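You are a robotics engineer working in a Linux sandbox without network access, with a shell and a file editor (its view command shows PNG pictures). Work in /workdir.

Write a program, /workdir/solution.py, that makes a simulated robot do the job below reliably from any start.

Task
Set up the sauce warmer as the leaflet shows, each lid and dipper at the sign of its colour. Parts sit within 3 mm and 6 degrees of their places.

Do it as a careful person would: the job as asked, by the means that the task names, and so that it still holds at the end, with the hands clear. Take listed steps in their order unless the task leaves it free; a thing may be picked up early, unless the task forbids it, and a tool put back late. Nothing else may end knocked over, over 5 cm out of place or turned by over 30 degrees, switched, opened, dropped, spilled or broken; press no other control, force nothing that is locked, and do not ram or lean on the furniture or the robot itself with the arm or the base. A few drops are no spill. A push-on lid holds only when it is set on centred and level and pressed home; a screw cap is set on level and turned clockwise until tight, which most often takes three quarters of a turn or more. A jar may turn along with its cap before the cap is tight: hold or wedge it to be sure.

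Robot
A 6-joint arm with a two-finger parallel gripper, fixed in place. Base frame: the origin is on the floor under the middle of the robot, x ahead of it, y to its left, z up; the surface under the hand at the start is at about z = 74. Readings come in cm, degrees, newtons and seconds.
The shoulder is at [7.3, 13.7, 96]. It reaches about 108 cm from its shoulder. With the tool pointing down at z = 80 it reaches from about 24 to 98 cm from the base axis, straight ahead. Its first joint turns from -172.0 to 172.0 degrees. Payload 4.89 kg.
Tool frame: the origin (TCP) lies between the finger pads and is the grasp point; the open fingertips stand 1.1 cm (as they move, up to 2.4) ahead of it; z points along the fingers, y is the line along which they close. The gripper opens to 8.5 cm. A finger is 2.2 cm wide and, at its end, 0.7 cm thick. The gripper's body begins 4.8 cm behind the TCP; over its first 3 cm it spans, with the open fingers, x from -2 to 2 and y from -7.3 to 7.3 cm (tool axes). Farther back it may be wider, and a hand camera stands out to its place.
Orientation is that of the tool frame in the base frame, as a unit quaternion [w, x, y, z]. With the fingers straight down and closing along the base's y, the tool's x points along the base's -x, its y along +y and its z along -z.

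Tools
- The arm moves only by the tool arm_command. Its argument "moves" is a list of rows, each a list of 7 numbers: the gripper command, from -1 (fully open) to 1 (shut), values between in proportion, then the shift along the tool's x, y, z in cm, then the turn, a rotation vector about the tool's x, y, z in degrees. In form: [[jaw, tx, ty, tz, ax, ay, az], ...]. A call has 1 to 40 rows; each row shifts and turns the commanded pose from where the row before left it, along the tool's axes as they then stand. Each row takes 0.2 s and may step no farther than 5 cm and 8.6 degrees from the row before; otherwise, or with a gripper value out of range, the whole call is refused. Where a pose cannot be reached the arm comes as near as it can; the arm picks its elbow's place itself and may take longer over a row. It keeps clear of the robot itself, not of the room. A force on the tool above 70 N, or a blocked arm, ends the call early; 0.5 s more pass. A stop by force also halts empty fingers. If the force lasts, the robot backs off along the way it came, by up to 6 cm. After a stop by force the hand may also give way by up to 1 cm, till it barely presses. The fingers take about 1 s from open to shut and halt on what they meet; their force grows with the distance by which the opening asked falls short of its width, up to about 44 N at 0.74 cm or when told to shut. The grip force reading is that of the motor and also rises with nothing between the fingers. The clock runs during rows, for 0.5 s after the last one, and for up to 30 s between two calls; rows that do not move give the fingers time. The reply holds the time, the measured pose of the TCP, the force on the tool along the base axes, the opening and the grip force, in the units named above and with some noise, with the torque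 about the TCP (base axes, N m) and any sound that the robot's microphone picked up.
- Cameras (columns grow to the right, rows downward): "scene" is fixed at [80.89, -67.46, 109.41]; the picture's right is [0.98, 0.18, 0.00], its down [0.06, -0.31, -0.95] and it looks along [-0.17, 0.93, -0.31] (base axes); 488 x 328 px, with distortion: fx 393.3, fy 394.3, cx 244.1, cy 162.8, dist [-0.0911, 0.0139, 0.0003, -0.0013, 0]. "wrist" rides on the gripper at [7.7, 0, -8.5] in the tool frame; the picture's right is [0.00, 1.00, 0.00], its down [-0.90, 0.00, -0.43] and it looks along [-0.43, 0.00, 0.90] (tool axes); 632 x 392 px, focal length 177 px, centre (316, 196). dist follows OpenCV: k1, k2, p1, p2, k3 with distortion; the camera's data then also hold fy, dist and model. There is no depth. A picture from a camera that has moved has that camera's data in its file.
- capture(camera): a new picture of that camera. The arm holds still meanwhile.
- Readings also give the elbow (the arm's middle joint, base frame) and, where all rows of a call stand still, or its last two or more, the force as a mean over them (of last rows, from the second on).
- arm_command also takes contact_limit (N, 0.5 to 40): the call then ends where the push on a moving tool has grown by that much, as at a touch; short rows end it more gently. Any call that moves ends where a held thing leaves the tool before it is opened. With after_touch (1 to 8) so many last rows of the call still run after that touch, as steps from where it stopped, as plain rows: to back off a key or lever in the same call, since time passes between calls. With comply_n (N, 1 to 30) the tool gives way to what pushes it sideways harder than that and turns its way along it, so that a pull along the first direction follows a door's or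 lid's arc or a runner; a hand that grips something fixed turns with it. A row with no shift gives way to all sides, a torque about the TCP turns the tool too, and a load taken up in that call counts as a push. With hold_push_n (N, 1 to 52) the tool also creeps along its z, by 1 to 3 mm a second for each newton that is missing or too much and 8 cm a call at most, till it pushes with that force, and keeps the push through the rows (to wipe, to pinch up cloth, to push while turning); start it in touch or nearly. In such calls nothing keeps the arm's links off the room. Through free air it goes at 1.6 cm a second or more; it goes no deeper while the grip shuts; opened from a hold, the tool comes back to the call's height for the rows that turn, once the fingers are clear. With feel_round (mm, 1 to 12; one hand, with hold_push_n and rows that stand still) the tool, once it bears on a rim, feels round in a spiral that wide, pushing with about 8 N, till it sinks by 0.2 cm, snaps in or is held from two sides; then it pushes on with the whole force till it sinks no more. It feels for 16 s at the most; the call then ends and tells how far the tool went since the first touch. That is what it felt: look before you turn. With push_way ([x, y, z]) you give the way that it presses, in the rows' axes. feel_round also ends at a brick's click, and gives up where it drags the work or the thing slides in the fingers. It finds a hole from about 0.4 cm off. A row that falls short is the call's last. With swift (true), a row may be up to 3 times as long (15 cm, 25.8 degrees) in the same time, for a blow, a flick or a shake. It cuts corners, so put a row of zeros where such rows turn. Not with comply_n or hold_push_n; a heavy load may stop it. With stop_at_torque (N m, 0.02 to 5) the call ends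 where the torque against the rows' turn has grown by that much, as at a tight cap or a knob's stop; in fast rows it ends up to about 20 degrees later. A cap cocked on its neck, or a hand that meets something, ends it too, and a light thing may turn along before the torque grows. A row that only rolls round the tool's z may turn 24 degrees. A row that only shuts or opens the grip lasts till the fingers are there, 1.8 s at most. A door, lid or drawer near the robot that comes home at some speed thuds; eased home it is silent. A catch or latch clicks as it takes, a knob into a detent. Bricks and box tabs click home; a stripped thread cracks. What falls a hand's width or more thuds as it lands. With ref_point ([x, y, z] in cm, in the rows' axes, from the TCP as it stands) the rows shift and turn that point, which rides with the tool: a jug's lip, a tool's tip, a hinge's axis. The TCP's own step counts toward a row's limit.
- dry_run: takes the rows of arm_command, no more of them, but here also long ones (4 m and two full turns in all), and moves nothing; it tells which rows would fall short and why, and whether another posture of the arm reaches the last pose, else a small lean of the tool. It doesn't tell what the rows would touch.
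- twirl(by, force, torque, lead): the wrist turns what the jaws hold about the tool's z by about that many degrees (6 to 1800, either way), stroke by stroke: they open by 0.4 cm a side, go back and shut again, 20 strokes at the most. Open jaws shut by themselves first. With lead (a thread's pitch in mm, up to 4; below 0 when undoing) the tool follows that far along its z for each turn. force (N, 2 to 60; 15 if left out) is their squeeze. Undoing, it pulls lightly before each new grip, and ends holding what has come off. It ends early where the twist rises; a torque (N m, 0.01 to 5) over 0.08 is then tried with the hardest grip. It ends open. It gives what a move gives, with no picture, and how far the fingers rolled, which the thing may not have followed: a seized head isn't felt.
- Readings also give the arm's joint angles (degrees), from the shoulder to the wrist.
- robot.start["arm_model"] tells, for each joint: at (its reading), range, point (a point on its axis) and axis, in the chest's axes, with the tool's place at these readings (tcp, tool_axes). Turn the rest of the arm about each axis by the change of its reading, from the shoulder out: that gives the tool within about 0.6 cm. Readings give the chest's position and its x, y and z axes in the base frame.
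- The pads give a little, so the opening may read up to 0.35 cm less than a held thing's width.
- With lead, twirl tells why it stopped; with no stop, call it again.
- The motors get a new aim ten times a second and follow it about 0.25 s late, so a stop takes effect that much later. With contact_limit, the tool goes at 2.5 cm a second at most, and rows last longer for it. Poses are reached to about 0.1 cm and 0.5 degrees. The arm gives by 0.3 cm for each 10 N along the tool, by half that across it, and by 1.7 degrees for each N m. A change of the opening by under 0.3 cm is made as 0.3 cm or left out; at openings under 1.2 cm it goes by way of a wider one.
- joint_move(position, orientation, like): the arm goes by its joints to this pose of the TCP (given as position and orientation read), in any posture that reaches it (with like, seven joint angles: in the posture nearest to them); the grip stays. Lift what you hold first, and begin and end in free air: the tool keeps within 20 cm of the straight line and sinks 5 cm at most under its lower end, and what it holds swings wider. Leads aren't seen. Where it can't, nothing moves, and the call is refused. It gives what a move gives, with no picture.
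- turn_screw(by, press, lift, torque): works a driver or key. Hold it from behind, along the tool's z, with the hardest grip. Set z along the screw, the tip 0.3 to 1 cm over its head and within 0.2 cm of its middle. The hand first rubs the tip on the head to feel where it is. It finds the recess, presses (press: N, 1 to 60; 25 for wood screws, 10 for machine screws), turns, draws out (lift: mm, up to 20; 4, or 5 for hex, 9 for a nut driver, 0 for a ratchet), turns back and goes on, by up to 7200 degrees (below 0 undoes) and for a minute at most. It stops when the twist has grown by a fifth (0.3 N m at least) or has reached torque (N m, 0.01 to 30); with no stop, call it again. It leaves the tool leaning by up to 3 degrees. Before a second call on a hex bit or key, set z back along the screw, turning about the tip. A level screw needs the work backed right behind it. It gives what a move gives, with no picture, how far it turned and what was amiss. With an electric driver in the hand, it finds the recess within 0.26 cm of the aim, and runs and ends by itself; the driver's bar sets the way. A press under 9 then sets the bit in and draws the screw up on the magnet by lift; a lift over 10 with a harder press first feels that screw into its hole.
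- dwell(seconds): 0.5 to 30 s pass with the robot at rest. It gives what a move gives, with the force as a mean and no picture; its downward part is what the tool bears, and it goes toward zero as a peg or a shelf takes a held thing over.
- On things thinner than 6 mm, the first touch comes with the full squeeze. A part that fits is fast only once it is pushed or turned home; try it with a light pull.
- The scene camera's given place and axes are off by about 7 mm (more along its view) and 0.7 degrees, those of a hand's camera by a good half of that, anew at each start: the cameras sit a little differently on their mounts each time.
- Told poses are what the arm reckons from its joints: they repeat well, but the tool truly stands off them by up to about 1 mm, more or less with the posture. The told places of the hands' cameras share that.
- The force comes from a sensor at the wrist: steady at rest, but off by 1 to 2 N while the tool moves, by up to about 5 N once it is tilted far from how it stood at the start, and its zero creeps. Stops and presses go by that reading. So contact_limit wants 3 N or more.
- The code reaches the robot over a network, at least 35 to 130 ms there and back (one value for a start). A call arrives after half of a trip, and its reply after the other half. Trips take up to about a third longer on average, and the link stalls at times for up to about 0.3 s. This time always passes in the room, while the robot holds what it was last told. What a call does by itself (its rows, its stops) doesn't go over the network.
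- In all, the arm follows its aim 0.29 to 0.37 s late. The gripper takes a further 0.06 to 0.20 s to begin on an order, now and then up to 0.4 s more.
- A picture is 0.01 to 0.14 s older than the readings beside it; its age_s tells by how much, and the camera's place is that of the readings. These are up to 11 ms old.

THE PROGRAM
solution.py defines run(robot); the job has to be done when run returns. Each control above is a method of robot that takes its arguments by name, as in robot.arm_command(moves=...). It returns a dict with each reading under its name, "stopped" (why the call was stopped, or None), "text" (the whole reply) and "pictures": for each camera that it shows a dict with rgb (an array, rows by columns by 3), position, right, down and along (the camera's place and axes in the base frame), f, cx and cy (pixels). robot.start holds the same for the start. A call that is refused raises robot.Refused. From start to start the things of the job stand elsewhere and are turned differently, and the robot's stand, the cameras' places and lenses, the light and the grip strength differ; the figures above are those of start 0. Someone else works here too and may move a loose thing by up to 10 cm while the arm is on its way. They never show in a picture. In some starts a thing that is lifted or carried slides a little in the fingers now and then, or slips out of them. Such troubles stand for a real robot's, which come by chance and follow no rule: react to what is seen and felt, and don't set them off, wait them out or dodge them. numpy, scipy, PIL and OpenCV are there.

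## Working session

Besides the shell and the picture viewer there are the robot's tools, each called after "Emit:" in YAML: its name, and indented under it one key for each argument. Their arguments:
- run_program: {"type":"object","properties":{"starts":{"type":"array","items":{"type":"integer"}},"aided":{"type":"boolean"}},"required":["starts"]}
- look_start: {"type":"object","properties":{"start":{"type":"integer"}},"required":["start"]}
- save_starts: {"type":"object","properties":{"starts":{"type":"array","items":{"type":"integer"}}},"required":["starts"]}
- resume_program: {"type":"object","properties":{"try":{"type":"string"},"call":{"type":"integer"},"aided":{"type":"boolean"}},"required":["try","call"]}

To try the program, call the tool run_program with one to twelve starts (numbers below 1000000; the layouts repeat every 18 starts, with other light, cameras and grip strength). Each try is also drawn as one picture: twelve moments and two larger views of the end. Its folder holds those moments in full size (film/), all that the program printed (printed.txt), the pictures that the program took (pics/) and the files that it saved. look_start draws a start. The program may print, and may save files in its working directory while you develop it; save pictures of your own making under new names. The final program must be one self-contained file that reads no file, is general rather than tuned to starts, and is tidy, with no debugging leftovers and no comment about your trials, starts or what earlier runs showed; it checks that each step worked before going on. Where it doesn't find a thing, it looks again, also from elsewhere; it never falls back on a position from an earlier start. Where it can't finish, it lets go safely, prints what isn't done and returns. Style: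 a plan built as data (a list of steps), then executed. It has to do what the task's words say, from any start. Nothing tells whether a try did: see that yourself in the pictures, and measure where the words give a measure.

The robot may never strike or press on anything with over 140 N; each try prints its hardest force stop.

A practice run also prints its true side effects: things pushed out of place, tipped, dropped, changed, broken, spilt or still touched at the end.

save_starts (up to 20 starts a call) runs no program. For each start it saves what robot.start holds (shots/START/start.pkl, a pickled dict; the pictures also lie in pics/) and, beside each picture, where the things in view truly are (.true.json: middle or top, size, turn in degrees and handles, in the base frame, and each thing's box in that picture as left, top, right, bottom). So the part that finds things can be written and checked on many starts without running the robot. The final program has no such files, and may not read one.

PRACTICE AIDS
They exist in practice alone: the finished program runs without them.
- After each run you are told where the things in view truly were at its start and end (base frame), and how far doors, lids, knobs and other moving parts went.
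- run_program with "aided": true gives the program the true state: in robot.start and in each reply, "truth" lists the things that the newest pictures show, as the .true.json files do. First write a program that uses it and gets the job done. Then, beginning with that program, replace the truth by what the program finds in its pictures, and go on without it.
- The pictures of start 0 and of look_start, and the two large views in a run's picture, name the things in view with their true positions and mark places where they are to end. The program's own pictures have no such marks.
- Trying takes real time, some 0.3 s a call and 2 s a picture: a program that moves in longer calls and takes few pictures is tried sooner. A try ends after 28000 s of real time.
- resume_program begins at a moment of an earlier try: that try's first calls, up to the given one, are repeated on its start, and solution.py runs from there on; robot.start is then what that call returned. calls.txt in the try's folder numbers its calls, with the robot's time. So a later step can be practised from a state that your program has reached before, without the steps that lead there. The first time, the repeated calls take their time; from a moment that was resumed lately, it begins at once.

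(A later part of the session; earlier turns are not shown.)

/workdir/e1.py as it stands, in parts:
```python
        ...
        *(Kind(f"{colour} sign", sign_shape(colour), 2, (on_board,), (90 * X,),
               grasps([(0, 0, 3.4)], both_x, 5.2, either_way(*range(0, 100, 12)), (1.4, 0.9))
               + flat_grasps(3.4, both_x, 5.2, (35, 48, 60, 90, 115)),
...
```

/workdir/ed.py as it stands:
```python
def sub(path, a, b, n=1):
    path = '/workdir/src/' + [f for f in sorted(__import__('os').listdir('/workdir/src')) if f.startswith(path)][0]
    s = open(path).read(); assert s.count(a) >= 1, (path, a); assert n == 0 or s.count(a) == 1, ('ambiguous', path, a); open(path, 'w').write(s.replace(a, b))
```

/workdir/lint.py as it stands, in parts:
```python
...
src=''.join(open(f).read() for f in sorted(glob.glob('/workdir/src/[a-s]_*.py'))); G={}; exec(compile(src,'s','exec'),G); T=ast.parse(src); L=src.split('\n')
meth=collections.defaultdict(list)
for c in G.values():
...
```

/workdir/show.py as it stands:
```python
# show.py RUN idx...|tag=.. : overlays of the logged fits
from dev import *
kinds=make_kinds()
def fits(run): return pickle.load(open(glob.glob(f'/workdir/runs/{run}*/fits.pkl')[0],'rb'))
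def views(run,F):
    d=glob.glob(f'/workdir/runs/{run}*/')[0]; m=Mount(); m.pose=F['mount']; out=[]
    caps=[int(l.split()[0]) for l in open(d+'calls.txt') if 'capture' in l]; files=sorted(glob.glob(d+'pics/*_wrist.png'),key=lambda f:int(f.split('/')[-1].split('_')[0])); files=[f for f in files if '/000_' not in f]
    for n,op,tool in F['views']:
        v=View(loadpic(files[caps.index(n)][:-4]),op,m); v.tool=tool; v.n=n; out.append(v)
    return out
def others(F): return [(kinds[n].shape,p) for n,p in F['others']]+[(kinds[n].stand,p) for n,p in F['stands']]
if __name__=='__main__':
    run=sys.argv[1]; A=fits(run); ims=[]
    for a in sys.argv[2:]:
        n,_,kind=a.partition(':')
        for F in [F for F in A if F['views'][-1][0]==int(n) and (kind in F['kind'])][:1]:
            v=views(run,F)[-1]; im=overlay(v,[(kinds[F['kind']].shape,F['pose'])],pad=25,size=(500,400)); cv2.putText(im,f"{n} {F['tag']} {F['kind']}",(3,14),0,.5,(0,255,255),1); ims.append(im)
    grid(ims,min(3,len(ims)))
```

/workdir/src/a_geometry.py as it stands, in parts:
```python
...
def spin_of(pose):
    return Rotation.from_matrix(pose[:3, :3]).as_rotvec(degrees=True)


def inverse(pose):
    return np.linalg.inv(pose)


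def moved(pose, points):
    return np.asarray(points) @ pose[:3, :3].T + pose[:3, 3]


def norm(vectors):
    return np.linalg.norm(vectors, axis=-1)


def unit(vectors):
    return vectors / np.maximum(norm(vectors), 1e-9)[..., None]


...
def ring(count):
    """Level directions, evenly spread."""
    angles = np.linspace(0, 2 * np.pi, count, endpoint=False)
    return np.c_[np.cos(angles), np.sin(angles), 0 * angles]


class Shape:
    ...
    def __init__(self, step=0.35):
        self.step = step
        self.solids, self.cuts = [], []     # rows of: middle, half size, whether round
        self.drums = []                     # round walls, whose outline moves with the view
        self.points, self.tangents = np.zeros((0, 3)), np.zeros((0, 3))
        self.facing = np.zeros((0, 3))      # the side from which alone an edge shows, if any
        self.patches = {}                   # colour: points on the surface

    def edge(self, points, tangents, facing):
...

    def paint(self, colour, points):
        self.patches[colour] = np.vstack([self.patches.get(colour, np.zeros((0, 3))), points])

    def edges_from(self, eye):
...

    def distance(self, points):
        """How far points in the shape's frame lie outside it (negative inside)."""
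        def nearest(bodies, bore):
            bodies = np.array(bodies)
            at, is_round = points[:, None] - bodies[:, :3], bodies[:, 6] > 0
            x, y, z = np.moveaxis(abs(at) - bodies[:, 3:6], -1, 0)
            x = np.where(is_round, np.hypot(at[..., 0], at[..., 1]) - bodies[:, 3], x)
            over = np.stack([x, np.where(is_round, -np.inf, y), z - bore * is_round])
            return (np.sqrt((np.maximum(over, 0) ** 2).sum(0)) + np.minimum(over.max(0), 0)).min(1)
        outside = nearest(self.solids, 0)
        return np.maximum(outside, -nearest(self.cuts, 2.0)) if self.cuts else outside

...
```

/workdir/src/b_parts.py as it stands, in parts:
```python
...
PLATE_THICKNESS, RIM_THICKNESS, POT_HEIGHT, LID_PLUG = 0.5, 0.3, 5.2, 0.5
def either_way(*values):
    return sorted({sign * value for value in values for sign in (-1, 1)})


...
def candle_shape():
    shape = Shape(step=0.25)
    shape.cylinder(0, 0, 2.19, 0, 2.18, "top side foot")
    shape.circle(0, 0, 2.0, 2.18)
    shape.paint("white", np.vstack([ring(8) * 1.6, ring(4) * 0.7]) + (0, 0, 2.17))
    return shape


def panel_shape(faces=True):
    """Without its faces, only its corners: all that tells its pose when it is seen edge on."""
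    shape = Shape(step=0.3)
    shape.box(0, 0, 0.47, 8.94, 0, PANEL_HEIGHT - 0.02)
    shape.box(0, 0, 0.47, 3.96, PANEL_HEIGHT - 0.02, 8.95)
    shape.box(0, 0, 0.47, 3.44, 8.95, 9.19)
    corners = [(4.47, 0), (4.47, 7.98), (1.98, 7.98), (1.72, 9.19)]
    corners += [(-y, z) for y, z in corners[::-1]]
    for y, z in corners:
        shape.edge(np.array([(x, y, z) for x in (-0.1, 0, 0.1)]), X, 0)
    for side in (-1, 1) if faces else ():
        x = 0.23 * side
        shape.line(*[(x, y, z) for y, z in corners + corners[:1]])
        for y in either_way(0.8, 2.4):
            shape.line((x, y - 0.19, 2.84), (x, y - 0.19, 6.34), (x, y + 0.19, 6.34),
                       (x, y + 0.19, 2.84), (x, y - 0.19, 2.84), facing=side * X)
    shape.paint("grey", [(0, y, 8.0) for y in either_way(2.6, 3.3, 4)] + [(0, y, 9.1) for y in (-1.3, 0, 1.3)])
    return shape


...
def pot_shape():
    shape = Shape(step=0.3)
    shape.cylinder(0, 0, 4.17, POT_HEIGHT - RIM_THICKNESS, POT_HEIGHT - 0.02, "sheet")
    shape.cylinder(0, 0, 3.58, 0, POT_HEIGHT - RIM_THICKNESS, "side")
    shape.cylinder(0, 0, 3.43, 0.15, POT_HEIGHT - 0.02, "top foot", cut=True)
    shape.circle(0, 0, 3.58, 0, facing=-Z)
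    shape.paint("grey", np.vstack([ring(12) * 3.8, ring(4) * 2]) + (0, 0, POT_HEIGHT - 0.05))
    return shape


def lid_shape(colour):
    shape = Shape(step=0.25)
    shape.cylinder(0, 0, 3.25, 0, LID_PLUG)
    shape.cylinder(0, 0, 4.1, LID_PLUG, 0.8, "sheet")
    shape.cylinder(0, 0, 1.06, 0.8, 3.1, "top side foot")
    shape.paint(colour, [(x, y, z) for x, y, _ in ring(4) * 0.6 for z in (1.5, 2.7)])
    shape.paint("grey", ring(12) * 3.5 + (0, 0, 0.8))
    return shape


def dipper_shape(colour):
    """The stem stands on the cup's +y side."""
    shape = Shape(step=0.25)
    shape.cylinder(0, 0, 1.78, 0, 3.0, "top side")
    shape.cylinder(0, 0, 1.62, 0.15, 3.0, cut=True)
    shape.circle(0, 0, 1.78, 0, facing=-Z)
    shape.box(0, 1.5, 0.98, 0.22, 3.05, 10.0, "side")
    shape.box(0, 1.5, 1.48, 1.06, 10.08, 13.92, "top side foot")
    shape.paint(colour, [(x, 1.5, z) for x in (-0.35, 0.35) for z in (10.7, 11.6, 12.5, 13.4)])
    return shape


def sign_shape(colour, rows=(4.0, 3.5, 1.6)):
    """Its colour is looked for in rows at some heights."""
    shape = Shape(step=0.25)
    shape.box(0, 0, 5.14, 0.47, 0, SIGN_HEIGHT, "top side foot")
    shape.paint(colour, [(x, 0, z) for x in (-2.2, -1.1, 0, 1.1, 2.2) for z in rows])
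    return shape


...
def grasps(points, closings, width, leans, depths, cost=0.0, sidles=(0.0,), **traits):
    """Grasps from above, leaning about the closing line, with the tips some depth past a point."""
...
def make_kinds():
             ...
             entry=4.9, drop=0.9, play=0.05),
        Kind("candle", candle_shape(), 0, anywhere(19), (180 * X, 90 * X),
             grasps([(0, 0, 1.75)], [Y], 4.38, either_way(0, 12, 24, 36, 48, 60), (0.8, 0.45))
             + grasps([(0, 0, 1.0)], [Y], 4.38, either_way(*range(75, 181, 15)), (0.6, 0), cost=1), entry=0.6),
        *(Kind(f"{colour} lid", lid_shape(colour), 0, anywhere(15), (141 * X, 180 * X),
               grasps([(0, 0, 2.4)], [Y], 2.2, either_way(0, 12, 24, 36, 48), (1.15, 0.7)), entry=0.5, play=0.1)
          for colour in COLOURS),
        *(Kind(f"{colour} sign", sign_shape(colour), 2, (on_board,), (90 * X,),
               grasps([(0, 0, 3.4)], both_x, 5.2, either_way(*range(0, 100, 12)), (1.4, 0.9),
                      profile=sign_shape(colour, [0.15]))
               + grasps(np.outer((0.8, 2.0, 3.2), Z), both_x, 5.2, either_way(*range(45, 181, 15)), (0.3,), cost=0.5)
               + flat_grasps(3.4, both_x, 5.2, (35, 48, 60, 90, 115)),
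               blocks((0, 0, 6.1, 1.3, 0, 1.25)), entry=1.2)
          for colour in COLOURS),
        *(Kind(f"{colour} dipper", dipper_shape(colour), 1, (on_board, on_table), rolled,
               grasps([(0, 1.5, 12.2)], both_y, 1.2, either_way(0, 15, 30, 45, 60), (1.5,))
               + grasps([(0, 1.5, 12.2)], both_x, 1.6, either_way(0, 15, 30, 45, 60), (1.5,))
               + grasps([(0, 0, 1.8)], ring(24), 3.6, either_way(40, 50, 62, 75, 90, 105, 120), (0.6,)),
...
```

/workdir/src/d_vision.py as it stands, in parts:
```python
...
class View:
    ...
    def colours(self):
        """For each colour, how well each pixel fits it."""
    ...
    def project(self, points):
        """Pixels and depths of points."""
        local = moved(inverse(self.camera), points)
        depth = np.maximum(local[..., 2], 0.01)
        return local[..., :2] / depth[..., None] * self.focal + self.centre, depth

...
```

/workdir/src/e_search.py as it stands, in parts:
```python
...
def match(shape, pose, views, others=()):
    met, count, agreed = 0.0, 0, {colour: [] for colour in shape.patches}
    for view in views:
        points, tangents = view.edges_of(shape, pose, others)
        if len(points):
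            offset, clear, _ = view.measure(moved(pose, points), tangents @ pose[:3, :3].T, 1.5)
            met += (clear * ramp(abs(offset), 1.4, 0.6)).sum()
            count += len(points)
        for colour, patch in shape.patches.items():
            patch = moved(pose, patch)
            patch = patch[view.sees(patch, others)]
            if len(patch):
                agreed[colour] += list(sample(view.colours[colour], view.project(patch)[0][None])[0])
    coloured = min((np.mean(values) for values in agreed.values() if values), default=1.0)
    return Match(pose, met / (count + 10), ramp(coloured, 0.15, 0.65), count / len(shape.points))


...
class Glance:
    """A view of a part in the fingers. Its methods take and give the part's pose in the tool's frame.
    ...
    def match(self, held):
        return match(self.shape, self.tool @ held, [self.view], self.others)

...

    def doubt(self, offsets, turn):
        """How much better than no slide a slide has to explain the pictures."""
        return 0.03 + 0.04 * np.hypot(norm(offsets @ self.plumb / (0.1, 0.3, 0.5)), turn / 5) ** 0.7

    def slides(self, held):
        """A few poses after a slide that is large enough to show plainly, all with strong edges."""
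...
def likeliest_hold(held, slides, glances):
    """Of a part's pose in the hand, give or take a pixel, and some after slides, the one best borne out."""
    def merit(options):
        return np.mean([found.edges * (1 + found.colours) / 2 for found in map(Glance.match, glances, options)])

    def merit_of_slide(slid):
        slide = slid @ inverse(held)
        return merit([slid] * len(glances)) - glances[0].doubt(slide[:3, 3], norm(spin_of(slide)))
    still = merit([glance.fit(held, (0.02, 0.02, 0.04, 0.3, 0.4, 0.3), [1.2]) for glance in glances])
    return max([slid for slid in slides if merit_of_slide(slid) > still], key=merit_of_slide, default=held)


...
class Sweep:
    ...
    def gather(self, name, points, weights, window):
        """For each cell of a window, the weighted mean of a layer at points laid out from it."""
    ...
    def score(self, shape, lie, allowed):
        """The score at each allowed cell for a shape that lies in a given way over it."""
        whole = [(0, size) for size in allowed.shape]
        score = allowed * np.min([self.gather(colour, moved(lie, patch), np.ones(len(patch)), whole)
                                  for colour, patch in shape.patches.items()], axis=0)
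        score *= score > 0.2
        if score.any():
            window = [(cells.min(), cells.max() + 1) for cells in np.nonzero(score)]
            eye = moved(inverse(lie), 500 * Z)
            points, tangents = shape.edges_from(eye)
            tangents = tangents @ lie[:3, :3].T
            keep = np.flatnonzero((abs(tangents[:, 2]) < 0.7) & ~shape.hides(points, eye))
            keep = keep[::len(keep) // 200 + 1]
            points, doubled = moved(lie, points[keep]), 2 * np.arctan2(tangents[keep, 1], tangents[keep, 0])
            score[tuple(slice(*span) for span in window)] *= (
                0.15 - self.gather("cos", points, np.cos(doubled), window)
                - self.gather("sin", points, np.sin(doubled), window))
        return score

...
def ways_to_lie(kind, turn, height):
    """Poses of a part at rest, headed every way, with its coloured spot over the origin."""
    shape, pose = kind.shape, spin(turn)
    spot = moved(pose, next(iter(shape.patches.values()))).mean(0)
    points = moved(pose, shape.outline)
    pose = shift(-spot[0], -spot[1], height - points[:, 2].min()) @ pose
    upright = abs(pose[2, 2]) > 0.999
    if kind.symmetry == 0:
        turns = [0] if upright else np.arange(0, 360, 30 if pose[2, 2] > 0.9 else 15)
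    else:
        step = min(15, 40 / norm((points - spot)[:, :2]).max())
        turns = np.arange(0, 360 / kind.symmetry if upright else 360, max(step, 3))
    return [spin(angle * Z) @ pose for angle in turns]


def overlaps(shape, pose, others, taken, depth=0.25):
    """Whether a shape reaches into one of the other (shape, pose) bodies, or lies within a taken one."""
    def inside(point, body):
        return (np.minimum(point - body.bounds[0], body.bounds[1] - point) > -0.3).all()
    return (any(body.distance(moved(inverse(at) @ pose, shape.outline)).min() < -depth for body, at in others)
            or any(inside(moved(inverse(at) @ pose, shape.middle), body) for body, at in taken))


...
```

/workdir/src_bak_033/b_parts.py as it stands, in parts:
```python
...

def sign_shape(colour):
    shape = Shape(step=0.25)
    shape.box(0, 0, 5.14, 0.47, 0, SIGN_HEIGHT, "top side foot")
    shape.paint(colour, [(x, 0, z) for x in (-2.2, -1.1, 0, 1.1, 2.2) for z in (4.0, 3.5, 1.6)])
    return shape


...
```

```bash
cd /workdir; cp -r src src_bak_038; cat > /tmp/e.py <<'E'
from ed import sub
# patches with normals, dye
sub('a_', '''        self.patches = {}                   # colour: points on the surface
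''', '''        self.patches = {}                   # colour: rows of a point and its normal
        self.dyed = None                    # the colour and the corners of a solid that is all of that colour
''')
sub('a_', '''    def paint(self, colour, points):
        self.patches[colour] = np.vstack([self.patches.get(colour, np.zeros((0, 3))), points])
''', '''    def paint(self, colour, points, normals=0):
        """Points at which a colour shows; if they have normals, only while these point up."""
        rows = np.c_[points, np.broadcast_to(normals, np.shape(points))]
        self.patches[colour] = np.vstack([self.patches.get(colour, np.zeros((0, 6))), rows])

    def paint_wall(self, colour, radius, heights, rise=0.0):
        for z in heights:
            self.paint(colour, ring(16) * radius + z * Z, unit(ring(16) + rise * Z))

    def dye(self, colour):
        """The solid that was added last is all of one colour."""
        *middle, a, b, c, is_round = self.solids[-1]
        rim = ring(16) if is_round else np.array([(i, j, 0) for i in (-1, 1) for j in (-1, 1)])
        self.dyed = colour, np.vstack([rim + Z, rim - Z]) * (a, b, c) + middle

    def colours_at(self, pose):
        """For each colour that shows at a pose, where it does."""
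        shown = {colour: rows[rows[:, 3:] @ pose[2, :3] >= 0.6 * norm(rows[:, 3:]), :3]
                 for colour, rows in self.patches.items()}
        return {colour: moved(pose, points) for colour, points in shown.items() if len(points)}
''')
sub('a_', '''    def distance(self, points):
        """How far points in the shape's frame lie outside it (negative inside)."""
''', '''    def distance(self, points, bore=2.0):
        """How far points in the shape's frame lie outside it (negative inside); round cuts go deeper by bore."""
''')
sub('a_', "-nearest(self.cuts, 2.0))", "-nearest(self.cuts, bore))")
sub('e_', "body.distance(moved(inverse(at) @ pose, shape.outline)).min() < -depth", "body.distance(moved(inverse(at) @ pose, shape.outline), 0).min() < -depth")
sub('b_', '''    shape.paint("white", np.vstack([ring(8) * 1.6, ring(4) * 0.7]) + (0, 0, 2.17))
''', '''    shape.paint("white", np.vstack([ring(8) * 1.6, ring(4) * 0.7]) + (0, 0, 2.17), Z)
    shape.paint("grey", ring(8) * 1.3, -Z)
    shape.paint_wall("grey", 2.1, (0.6, 1.6), -0.2)
''')
sub('b_', '''    shape.paint("grey", [(0, y, 8.0) for y in either_way(2.6, 3.3, 4)] + [(0, y, 9.1) for y in (-1.3, 0, 1.3)])
''', '''    shape.paint("grey", [(0, y, 8.0) for y in either_way(2.6, 3.3, 4)] + [(0, y, 9.1) for y in (-1.3, 0, 1.3)], Z)
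    for side in (X, -X):
        shape.paint("grey", [(0, y, z) for y in (-3.5, 0, 3.5) for z in (1.2, 4.5, 7.2)], side)
''')
sub('b_', '''    shape.paint("grey", np.vstack([ring(12) * 3.8, ring(4) * 2]) + (0, 0, POT_HEIGHT - 0.05))
''', '''    shape.paint("grey", np.vstack([ring(12) * 3.8, ring(4) * 2]) + (0, 0, POT_HEIGHT - 0.05), Z)
    shape.paint("grey", ring(8) * 2.5, -Z)
    shape.paint_wall("grey", 3.5, (1.2, 3.6), -0.2)
''')
sub('b_', '''    shape.paint(colour, [(x, y, z) for x, y, _ in ring(4) * 0.6 for z in (1.5, 2.7)])
''', '''    shape.dye(colour)
    shape.paint(colour, [(x, y, z) for x, y, _ in ring(4) * 0.6 for z in (1.5, 2.7)], Z)
    shape.paint_wall(colour, 0.6, (1.5, 2.7), 0.5)
''')
sub('b_', '''10.08, 13.92, "top side foot")
''', '''10.08, 13.92, "top side foot")
    shape.dye(colour)
''')
sub('b_', '''def sign_shape(colour, rows=(4.0, 3.5, 1.6)):
    """Its colour is looked for in rows at some heights."""
''', '''def sign_shape(colour):
''')
sub('b_', '''    shape.paint(colour, [(x, 0, z) for x in (-2.2, -1.1, 0, 1.1, 2.2) for z in rows])
''', '''    shape.dye(colour)
    shape.paint(colour, [(x, 0, z) for x in (-2.2, -1.1, 0, 1.1, 2.2) for z in (4.0, 3.5, 1.6)])
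''')
sub('b_', "(1.4, 0.9),\n                      profile=sign_shape(colour, [0.15]))", "(1.4, 0.9))")
sub('e_', "{colour: [] for colour in shape.patches}", "collections.defaultdict(list)")
sub('e_', '''        for colour, patch in shape.patches.items():
            patch = moved(pose, patch)
''', '''        for colour, patch in shape.colours_at(pose).items():
''')
sub('e_', "for values in agreed.values() if values)", "for values in agreed.values())")
sub('e_', '''np.min([self.gather(colour, moved(lie, patch), np.ones(len(patch)), whole)
                                  for colour, patch in shape.patches.items()], axis=0)''', '''np.min([self.gather(colour, patch, np.ones(len(patch)), whole)
                                  for colour, patch in shape.colours_at(lie).items()], axis=0)''')
sub('e_', "spot = moved(pose, next(iter(shape.patches.values()))).mean(0)", "spot = next(iter(shape.colours_at(pose).values())).mean(0)")
sub('e_', '''    def doubt(self, offsets, turn):''', '''    def cover(self, held):
        """The pixels that the part's dyed solid would cover, each as a vote from -1 to 1 by its colour."""
        if not self.shape.dyed:
            return np.zeros(1)
        colour, corners = self.shape.dyed
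        hull = cv2.convexHull(np.int32(16 * self.view.project(moved(self.tool @ held, corners))[0]))
        covered = cv2.fillConvexPoly(np.zeros(self.view.free.shape, np.uint8), hull, 1, shift=4)
        return 2 * self.view.colours[colour][covered * self.view.free > 0] - 1

    def doubt(self, offsets, turn):''')
sub('e_', '''    def merit(options):
        return np.mean([found.edges * (1 + found.colours) / 2 for found in map(Glance.match, glances, options)])
''', '''    def merit(options):
        return np.mean([glance.match(option).edges + glance.cover(option).sum() / area
                        for glance, option in zip(glances, options)])
''')
sub('e_', '''    still = merit([''', '''    area = max(len(glances[0].cover(held)), 300)
    still = merit([''')
E
python3 /tmp/e.py; python3 lint.py; cat > t45.py <<'E'
# replay of non-fresh hold checks against the truth: errors of held, of the logged choice and of the present code
from show import *
import re
tot=collections.defaultdict(lambda:np.zeros(4))
for run in sys.argv[1:]:
    A=[F for F in fits(run) if F['tag']=='hold']; TR={}
    for l in open(glob.glob(f'runs/{run}*/log.txt')[0]):
        m=re.match(r'\[(\d+)\]\s+(hold|SLID).*true \[([^\]]*)\]',l)
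        if m: TR[int(m[1])]=np.array(m[3].split(),float)
    for k,F in enumerate(A):
        n=F['views'][-1][0]; K=kinds[F['kind']]; sh=K.grasps[0].profile or K.shape
        if k==0 or A[k-1]['step']!=F['step'] or not sh.dyed or n-A[k-1]['views'][-1][0]>14 or n not in TR: continue
        v=views(run,F)[-1]; held=inverse(A[k-1]['views'][-1][2])@A[k-1]['pose']; R=[p for n_,p in F['others'] if n_=='base'][0][:3,:3]
        true=moved(F['pose'],sh.middle)+R@TR[n]+.22*Z
        g=Glance(sh,v,v.tool,[(kinds[n_].shape,p) for n_,p in F['others']]); new=likeliest_hold(held,g.slides(held),[g]); old=inverse(v.tool)@F['pose']
        E=[norm(moved(v.tool@o,sh.middle)-true) for o in (held,old,new)]; tot[F['kind'].split()[-1]]+=[1,*np.square(E)]
        if max(E[1:])>.3 or abs(E[1]-E[2])>.12:
            f=lambda o:f"{(o@inverse(held))[2,3]:.2f} {spin_of(o@inverse(held))[1]:.1f} e{g.match(o).edges:.2f} v{g.cover(o).sum()/len(g.cover(held)):.2f}"
            print(run[-2:],n,F['kind'],np.round(E,2),'held',f(held)[9:],'| OLD',f(old),'| NEW',f(new) if new is not held else '-')
for k,v in tot.items(): print(k,int(v[0]),np.sqrt(v[1:]/v[0]))
E
(python3 t45.py 037_start27 037_start20 037_start34 037_start35 038_start29 > /tmp/a.txt 2>&1 & python3 t45.py 038_start22 038_start23 038_start26 038_start30 038_start31 038_start33 > /tmp/b.txt 2>&1; wait); cat /tmp/a.txt /tmp/b.txt
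```

```text
long lines: []
27 399 red dipper [0.07 0.07 0.41] held 0 e0.53 v0.31 | OLD 0.00 0.0 e0.53 v0.31 | NEW -0.46 0.8 e0.63 v0.39
20 339 green dipper [0.22 0.22 0.33] held  e0.63 v-0.03 | OLD -0.00 -0.0 e0.63 v-0.03 | NEW 0.42 -2.9 e0.63 v0.06
34 422 yellow dipper [1.85 0.55 0.55] held e0.25 v0.17 | OLD 1.31 -0.4 e0.56 v0.54 | NEW 1.31 -0.4 e0.56 v0.54
34 424 yellow dipper [0.54 0.54 0.54] held  e0.49 v0.64 | OLD -0.00 -0.0 e0.49 v0.64 | NEW -
34 431 yellow dipper [0.55 0.55 0.07] held 0 e0.61 v0.66 | OLD -0.00 0.0 e0.61 v0.66 | NEW 0.43 -1.6 e0.61 v0.72
34 433 yellow dipper [0.53 0.53 0.53] held  e0.60 v0.64 | OLD 0.00 -0.0 e0.60 v0.64 | NEW -
34 441 yellow dipper [0.51 1.15 0.29] held  e0.50 v0.69 | OLD -0.65 0.9 e0.58 v0.53 | NEW 0.30 -0.1 e0.61 v0.71
34 443 yellow dipper [1.15 1.15 0.17] held 0 e0.60 v0.49 | OLD -0.00 0.0 e0.60 v0.49 | NEW 0.92 -2.7 e0.62 v0.65
34 445 yellow dipper [1.16 1.16 0.28] held 0 e0.55 v0.48 | OLD -0.00 0.0 e0.55 v0.48 | NEW 0.94 -0.6 e0.61 v0.63
34 452 yellow dipper [1.   1.   0.13] held  e0.50 v0.51 | OLD 0.00 0.0 e0.50 v0.51 | NEW 0.86 -1.4 e0.60 v0.67
34 456 yellow dipper [1.02 1.02 0.7 ] held e0.45 v0.49 | OLD 0.00 0.0 e0.45 v0.49 | NEW 0.40 0.8 e0.49 v0.61
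34 460 yellow dipper [0.99 0.68 0.09] held  e0.38 v0.54 | OLD 0.32 0.3 e0.54 v0.63 | NEW 0.90 -1.7 e0.55 v0.71
34 466 yellow dipper [0.61 0.66 0.61] held e0.37 v0.66 | OLD -0.03 0.4 e0.54 v0.65 | NEW -
34 539 red dipper [0.26 0.57 0.26] held  e0.36 v0.26 | OLD 0.48 0.6 e0.60 v0.32 | NEW -
34 541 red dipper [0.52 0.52 0.52] held e0.67 v0.41 | OLD -0.00 -0.0 e0.67 v0.41 | NEW -
34 544 red dipper [0.59 0.59 1.33] held e0.58 v0.35 | OLD 0.00 0.0 e0.58 v0.35 | NEW 0.69 -2.6 e0.62 v0.40
35 320 yellow dipper [0.52 0.55 1.22] held 0 e0.06 v-0.19 | OLD 0.18 -0.1 e0.41 v-0.08 | NEW 0.44 -7.5 e0.33 v0.11
35 367 green dipper [0.23 0.36 0.23] held  e0.36 v0.70 | OLD 0.24 0.3 e0.52 v0.77 | NEW -
35 373 green dipper [0.31 0.31 0.31] held  e0.60 v0.75 | OLD -0.00 0.0 e0.60 v0.75 | NEW -
35 389 red dipper [0.23 0.38 0.54] held  e0.42 v0.73 | OLD 0.34 2.5 e0.58 v0.86 | NEW 0.47 -0.2 e0.60 v0.90
35 391 red dipper [0.44 0.44 0.44] held  e0.53 v0.86 | OLD 0.00 -0.0 e0.53 v0.86 | NEW -
35 393 red dipper [0.36 0.36 0.36] held e0.54 v0.87 | OLD -0.00 0.0 e0.54 v0.87 | NEW -
35 441 green sign [0.13 0.13 0.32] held e0.48 v0.63 | OLD 0.00 0.0 e0.48 v0.63 | NEW -0.07 9.0 e0.73 v0.53
29 313 green dipper [0.16 1.01 0.16] held e0.55 v0.57 | OLD 0.83 -3.2 e0.65 v0.44 | NEW -
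29 315 green dipper [1.02 1.02 0.27] held e0.55 v0.53 | OLD -0.00 -0.0 e0.55 v0.53 | NEW -1.20 2.1 e0.65 v0.64
lid 31 [0.16 0.16 0.16]
dipper 49 [0.54 0.52 0.39]
sign 33 [0.14 0.13 0.14]
22 317 green dipper [0.21 0.22 0.81] held  e0.38 v0.22 | OLD 0.08 1.1 e0.71 v0.22 | NEW 0.62 -1.5 e0.60 v0.27
22 336 red dipper [0.06 0.06 1.12] held e0.62 v0.15 | OLD 0.00 0.0 e0.62 v0.15 | NEW 1.10 -5.2 e0.67 v0.32
23 346 red dipper [0.2  0.2  0.32] held 0 e0.55 v0.76 | OLD 0.00 -0.0 e0.55 v0.76 | NEW 0.35 1.0 e0.67 v0.82
23 393 green sign [0.09 0.09 0.4 ] held 0 e0.36 v0.72 | OLD -0.00 -0.0 e0.36 v0.72 | NEW -0.07 9.1 e0.77 v0.66
30 429 yellow sign [0.15 0.06 0.55] held  e0.35 v0.88 | OLD 0.03 2.2 e0.63 v0.89 | NEW -0.52 8.5 e0.74 v0.73
30 480 red sign [0.15 0.15 0.29] held  e0.35 v0.65 | OLD 0.00 0.0 e0.35 v0.65 | NEW -0.12 11.0 e0.71 v0.53
31 303 yellow dipper [0.25 0.11 0.67] held  e0.49 v0.32 | OLD -0.14 1.5 e0.68 v0.27 | NEW 0.47 0.4 e0.61 v0.36
33 294 yellow dipper [0.14 0.14 1.33] held e0.50 v0.29 | OLD 0.01 1.3 e0.61 v0.27 | NEW 1.23 -2.0 e0.61 v0.39
33 336 red dipper [0.05 0.05 1.18] held  e0.61 v0.18 | OLD 0.00 -0.0 e0.61 v0.18 | NEW 1.13 -3.4 e0.59 v0.35
lid 36 [0.12 0.12 0.12]
dipper 46 [0.15 0.15 0.38]
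sign 56 [0.14 0.13 0.17]
```

```bash
cd /workdir && ls src && wc -l src/* && cat build.sh && cat ed.py
```

```text
a_geometry.py
b_parts.py
c_gripper.py
d_vision.py
e_search.py
f_arm.py
g_world.py
h_scout.py
m_worker.py
p_plan.py
r_run.py
t_survey.py
x_debug.py
y_exp.py
   255 src/a_geometry.py
   291 src/b_parts.py
    53 src/c_gripper.py
   152 src/d_vision.py
   303 src/e_search.py
   136 src/f_arm.py
   304 src/g_world.py
   198 src/h_scout.py
   282 src/m_worker.py
    31 src/p_plan.py
    11 src/r_run.py
    28 src/t_survey.py
   120 src/x_debug.py
    15 src/y_exp.py
  2179 total
#!/bin/bash
# build.sh [extra files]: concatenates src/[a-s]_*.py and the extras into solution.py
cd /workdir; cat src/[a-s]_*.py "$@" > solution.py; python3 -m py_compile solution.py && wc -l solution.py
python3 /workdir/lint.py
def sub(path, a, b, n=1):
    path = '/workdir/src/' + [f for f in sorted(__import__('os').listdir('/workdir/src')) if f.startswith(path)][0]
    s = open(path).read(); assert s.count(a) >= 1, (path, a); assert n == 0 or s.count(a) == 1, ('ambiguous', path, a); open(path, 'w').write(s.replace(a, b))
```

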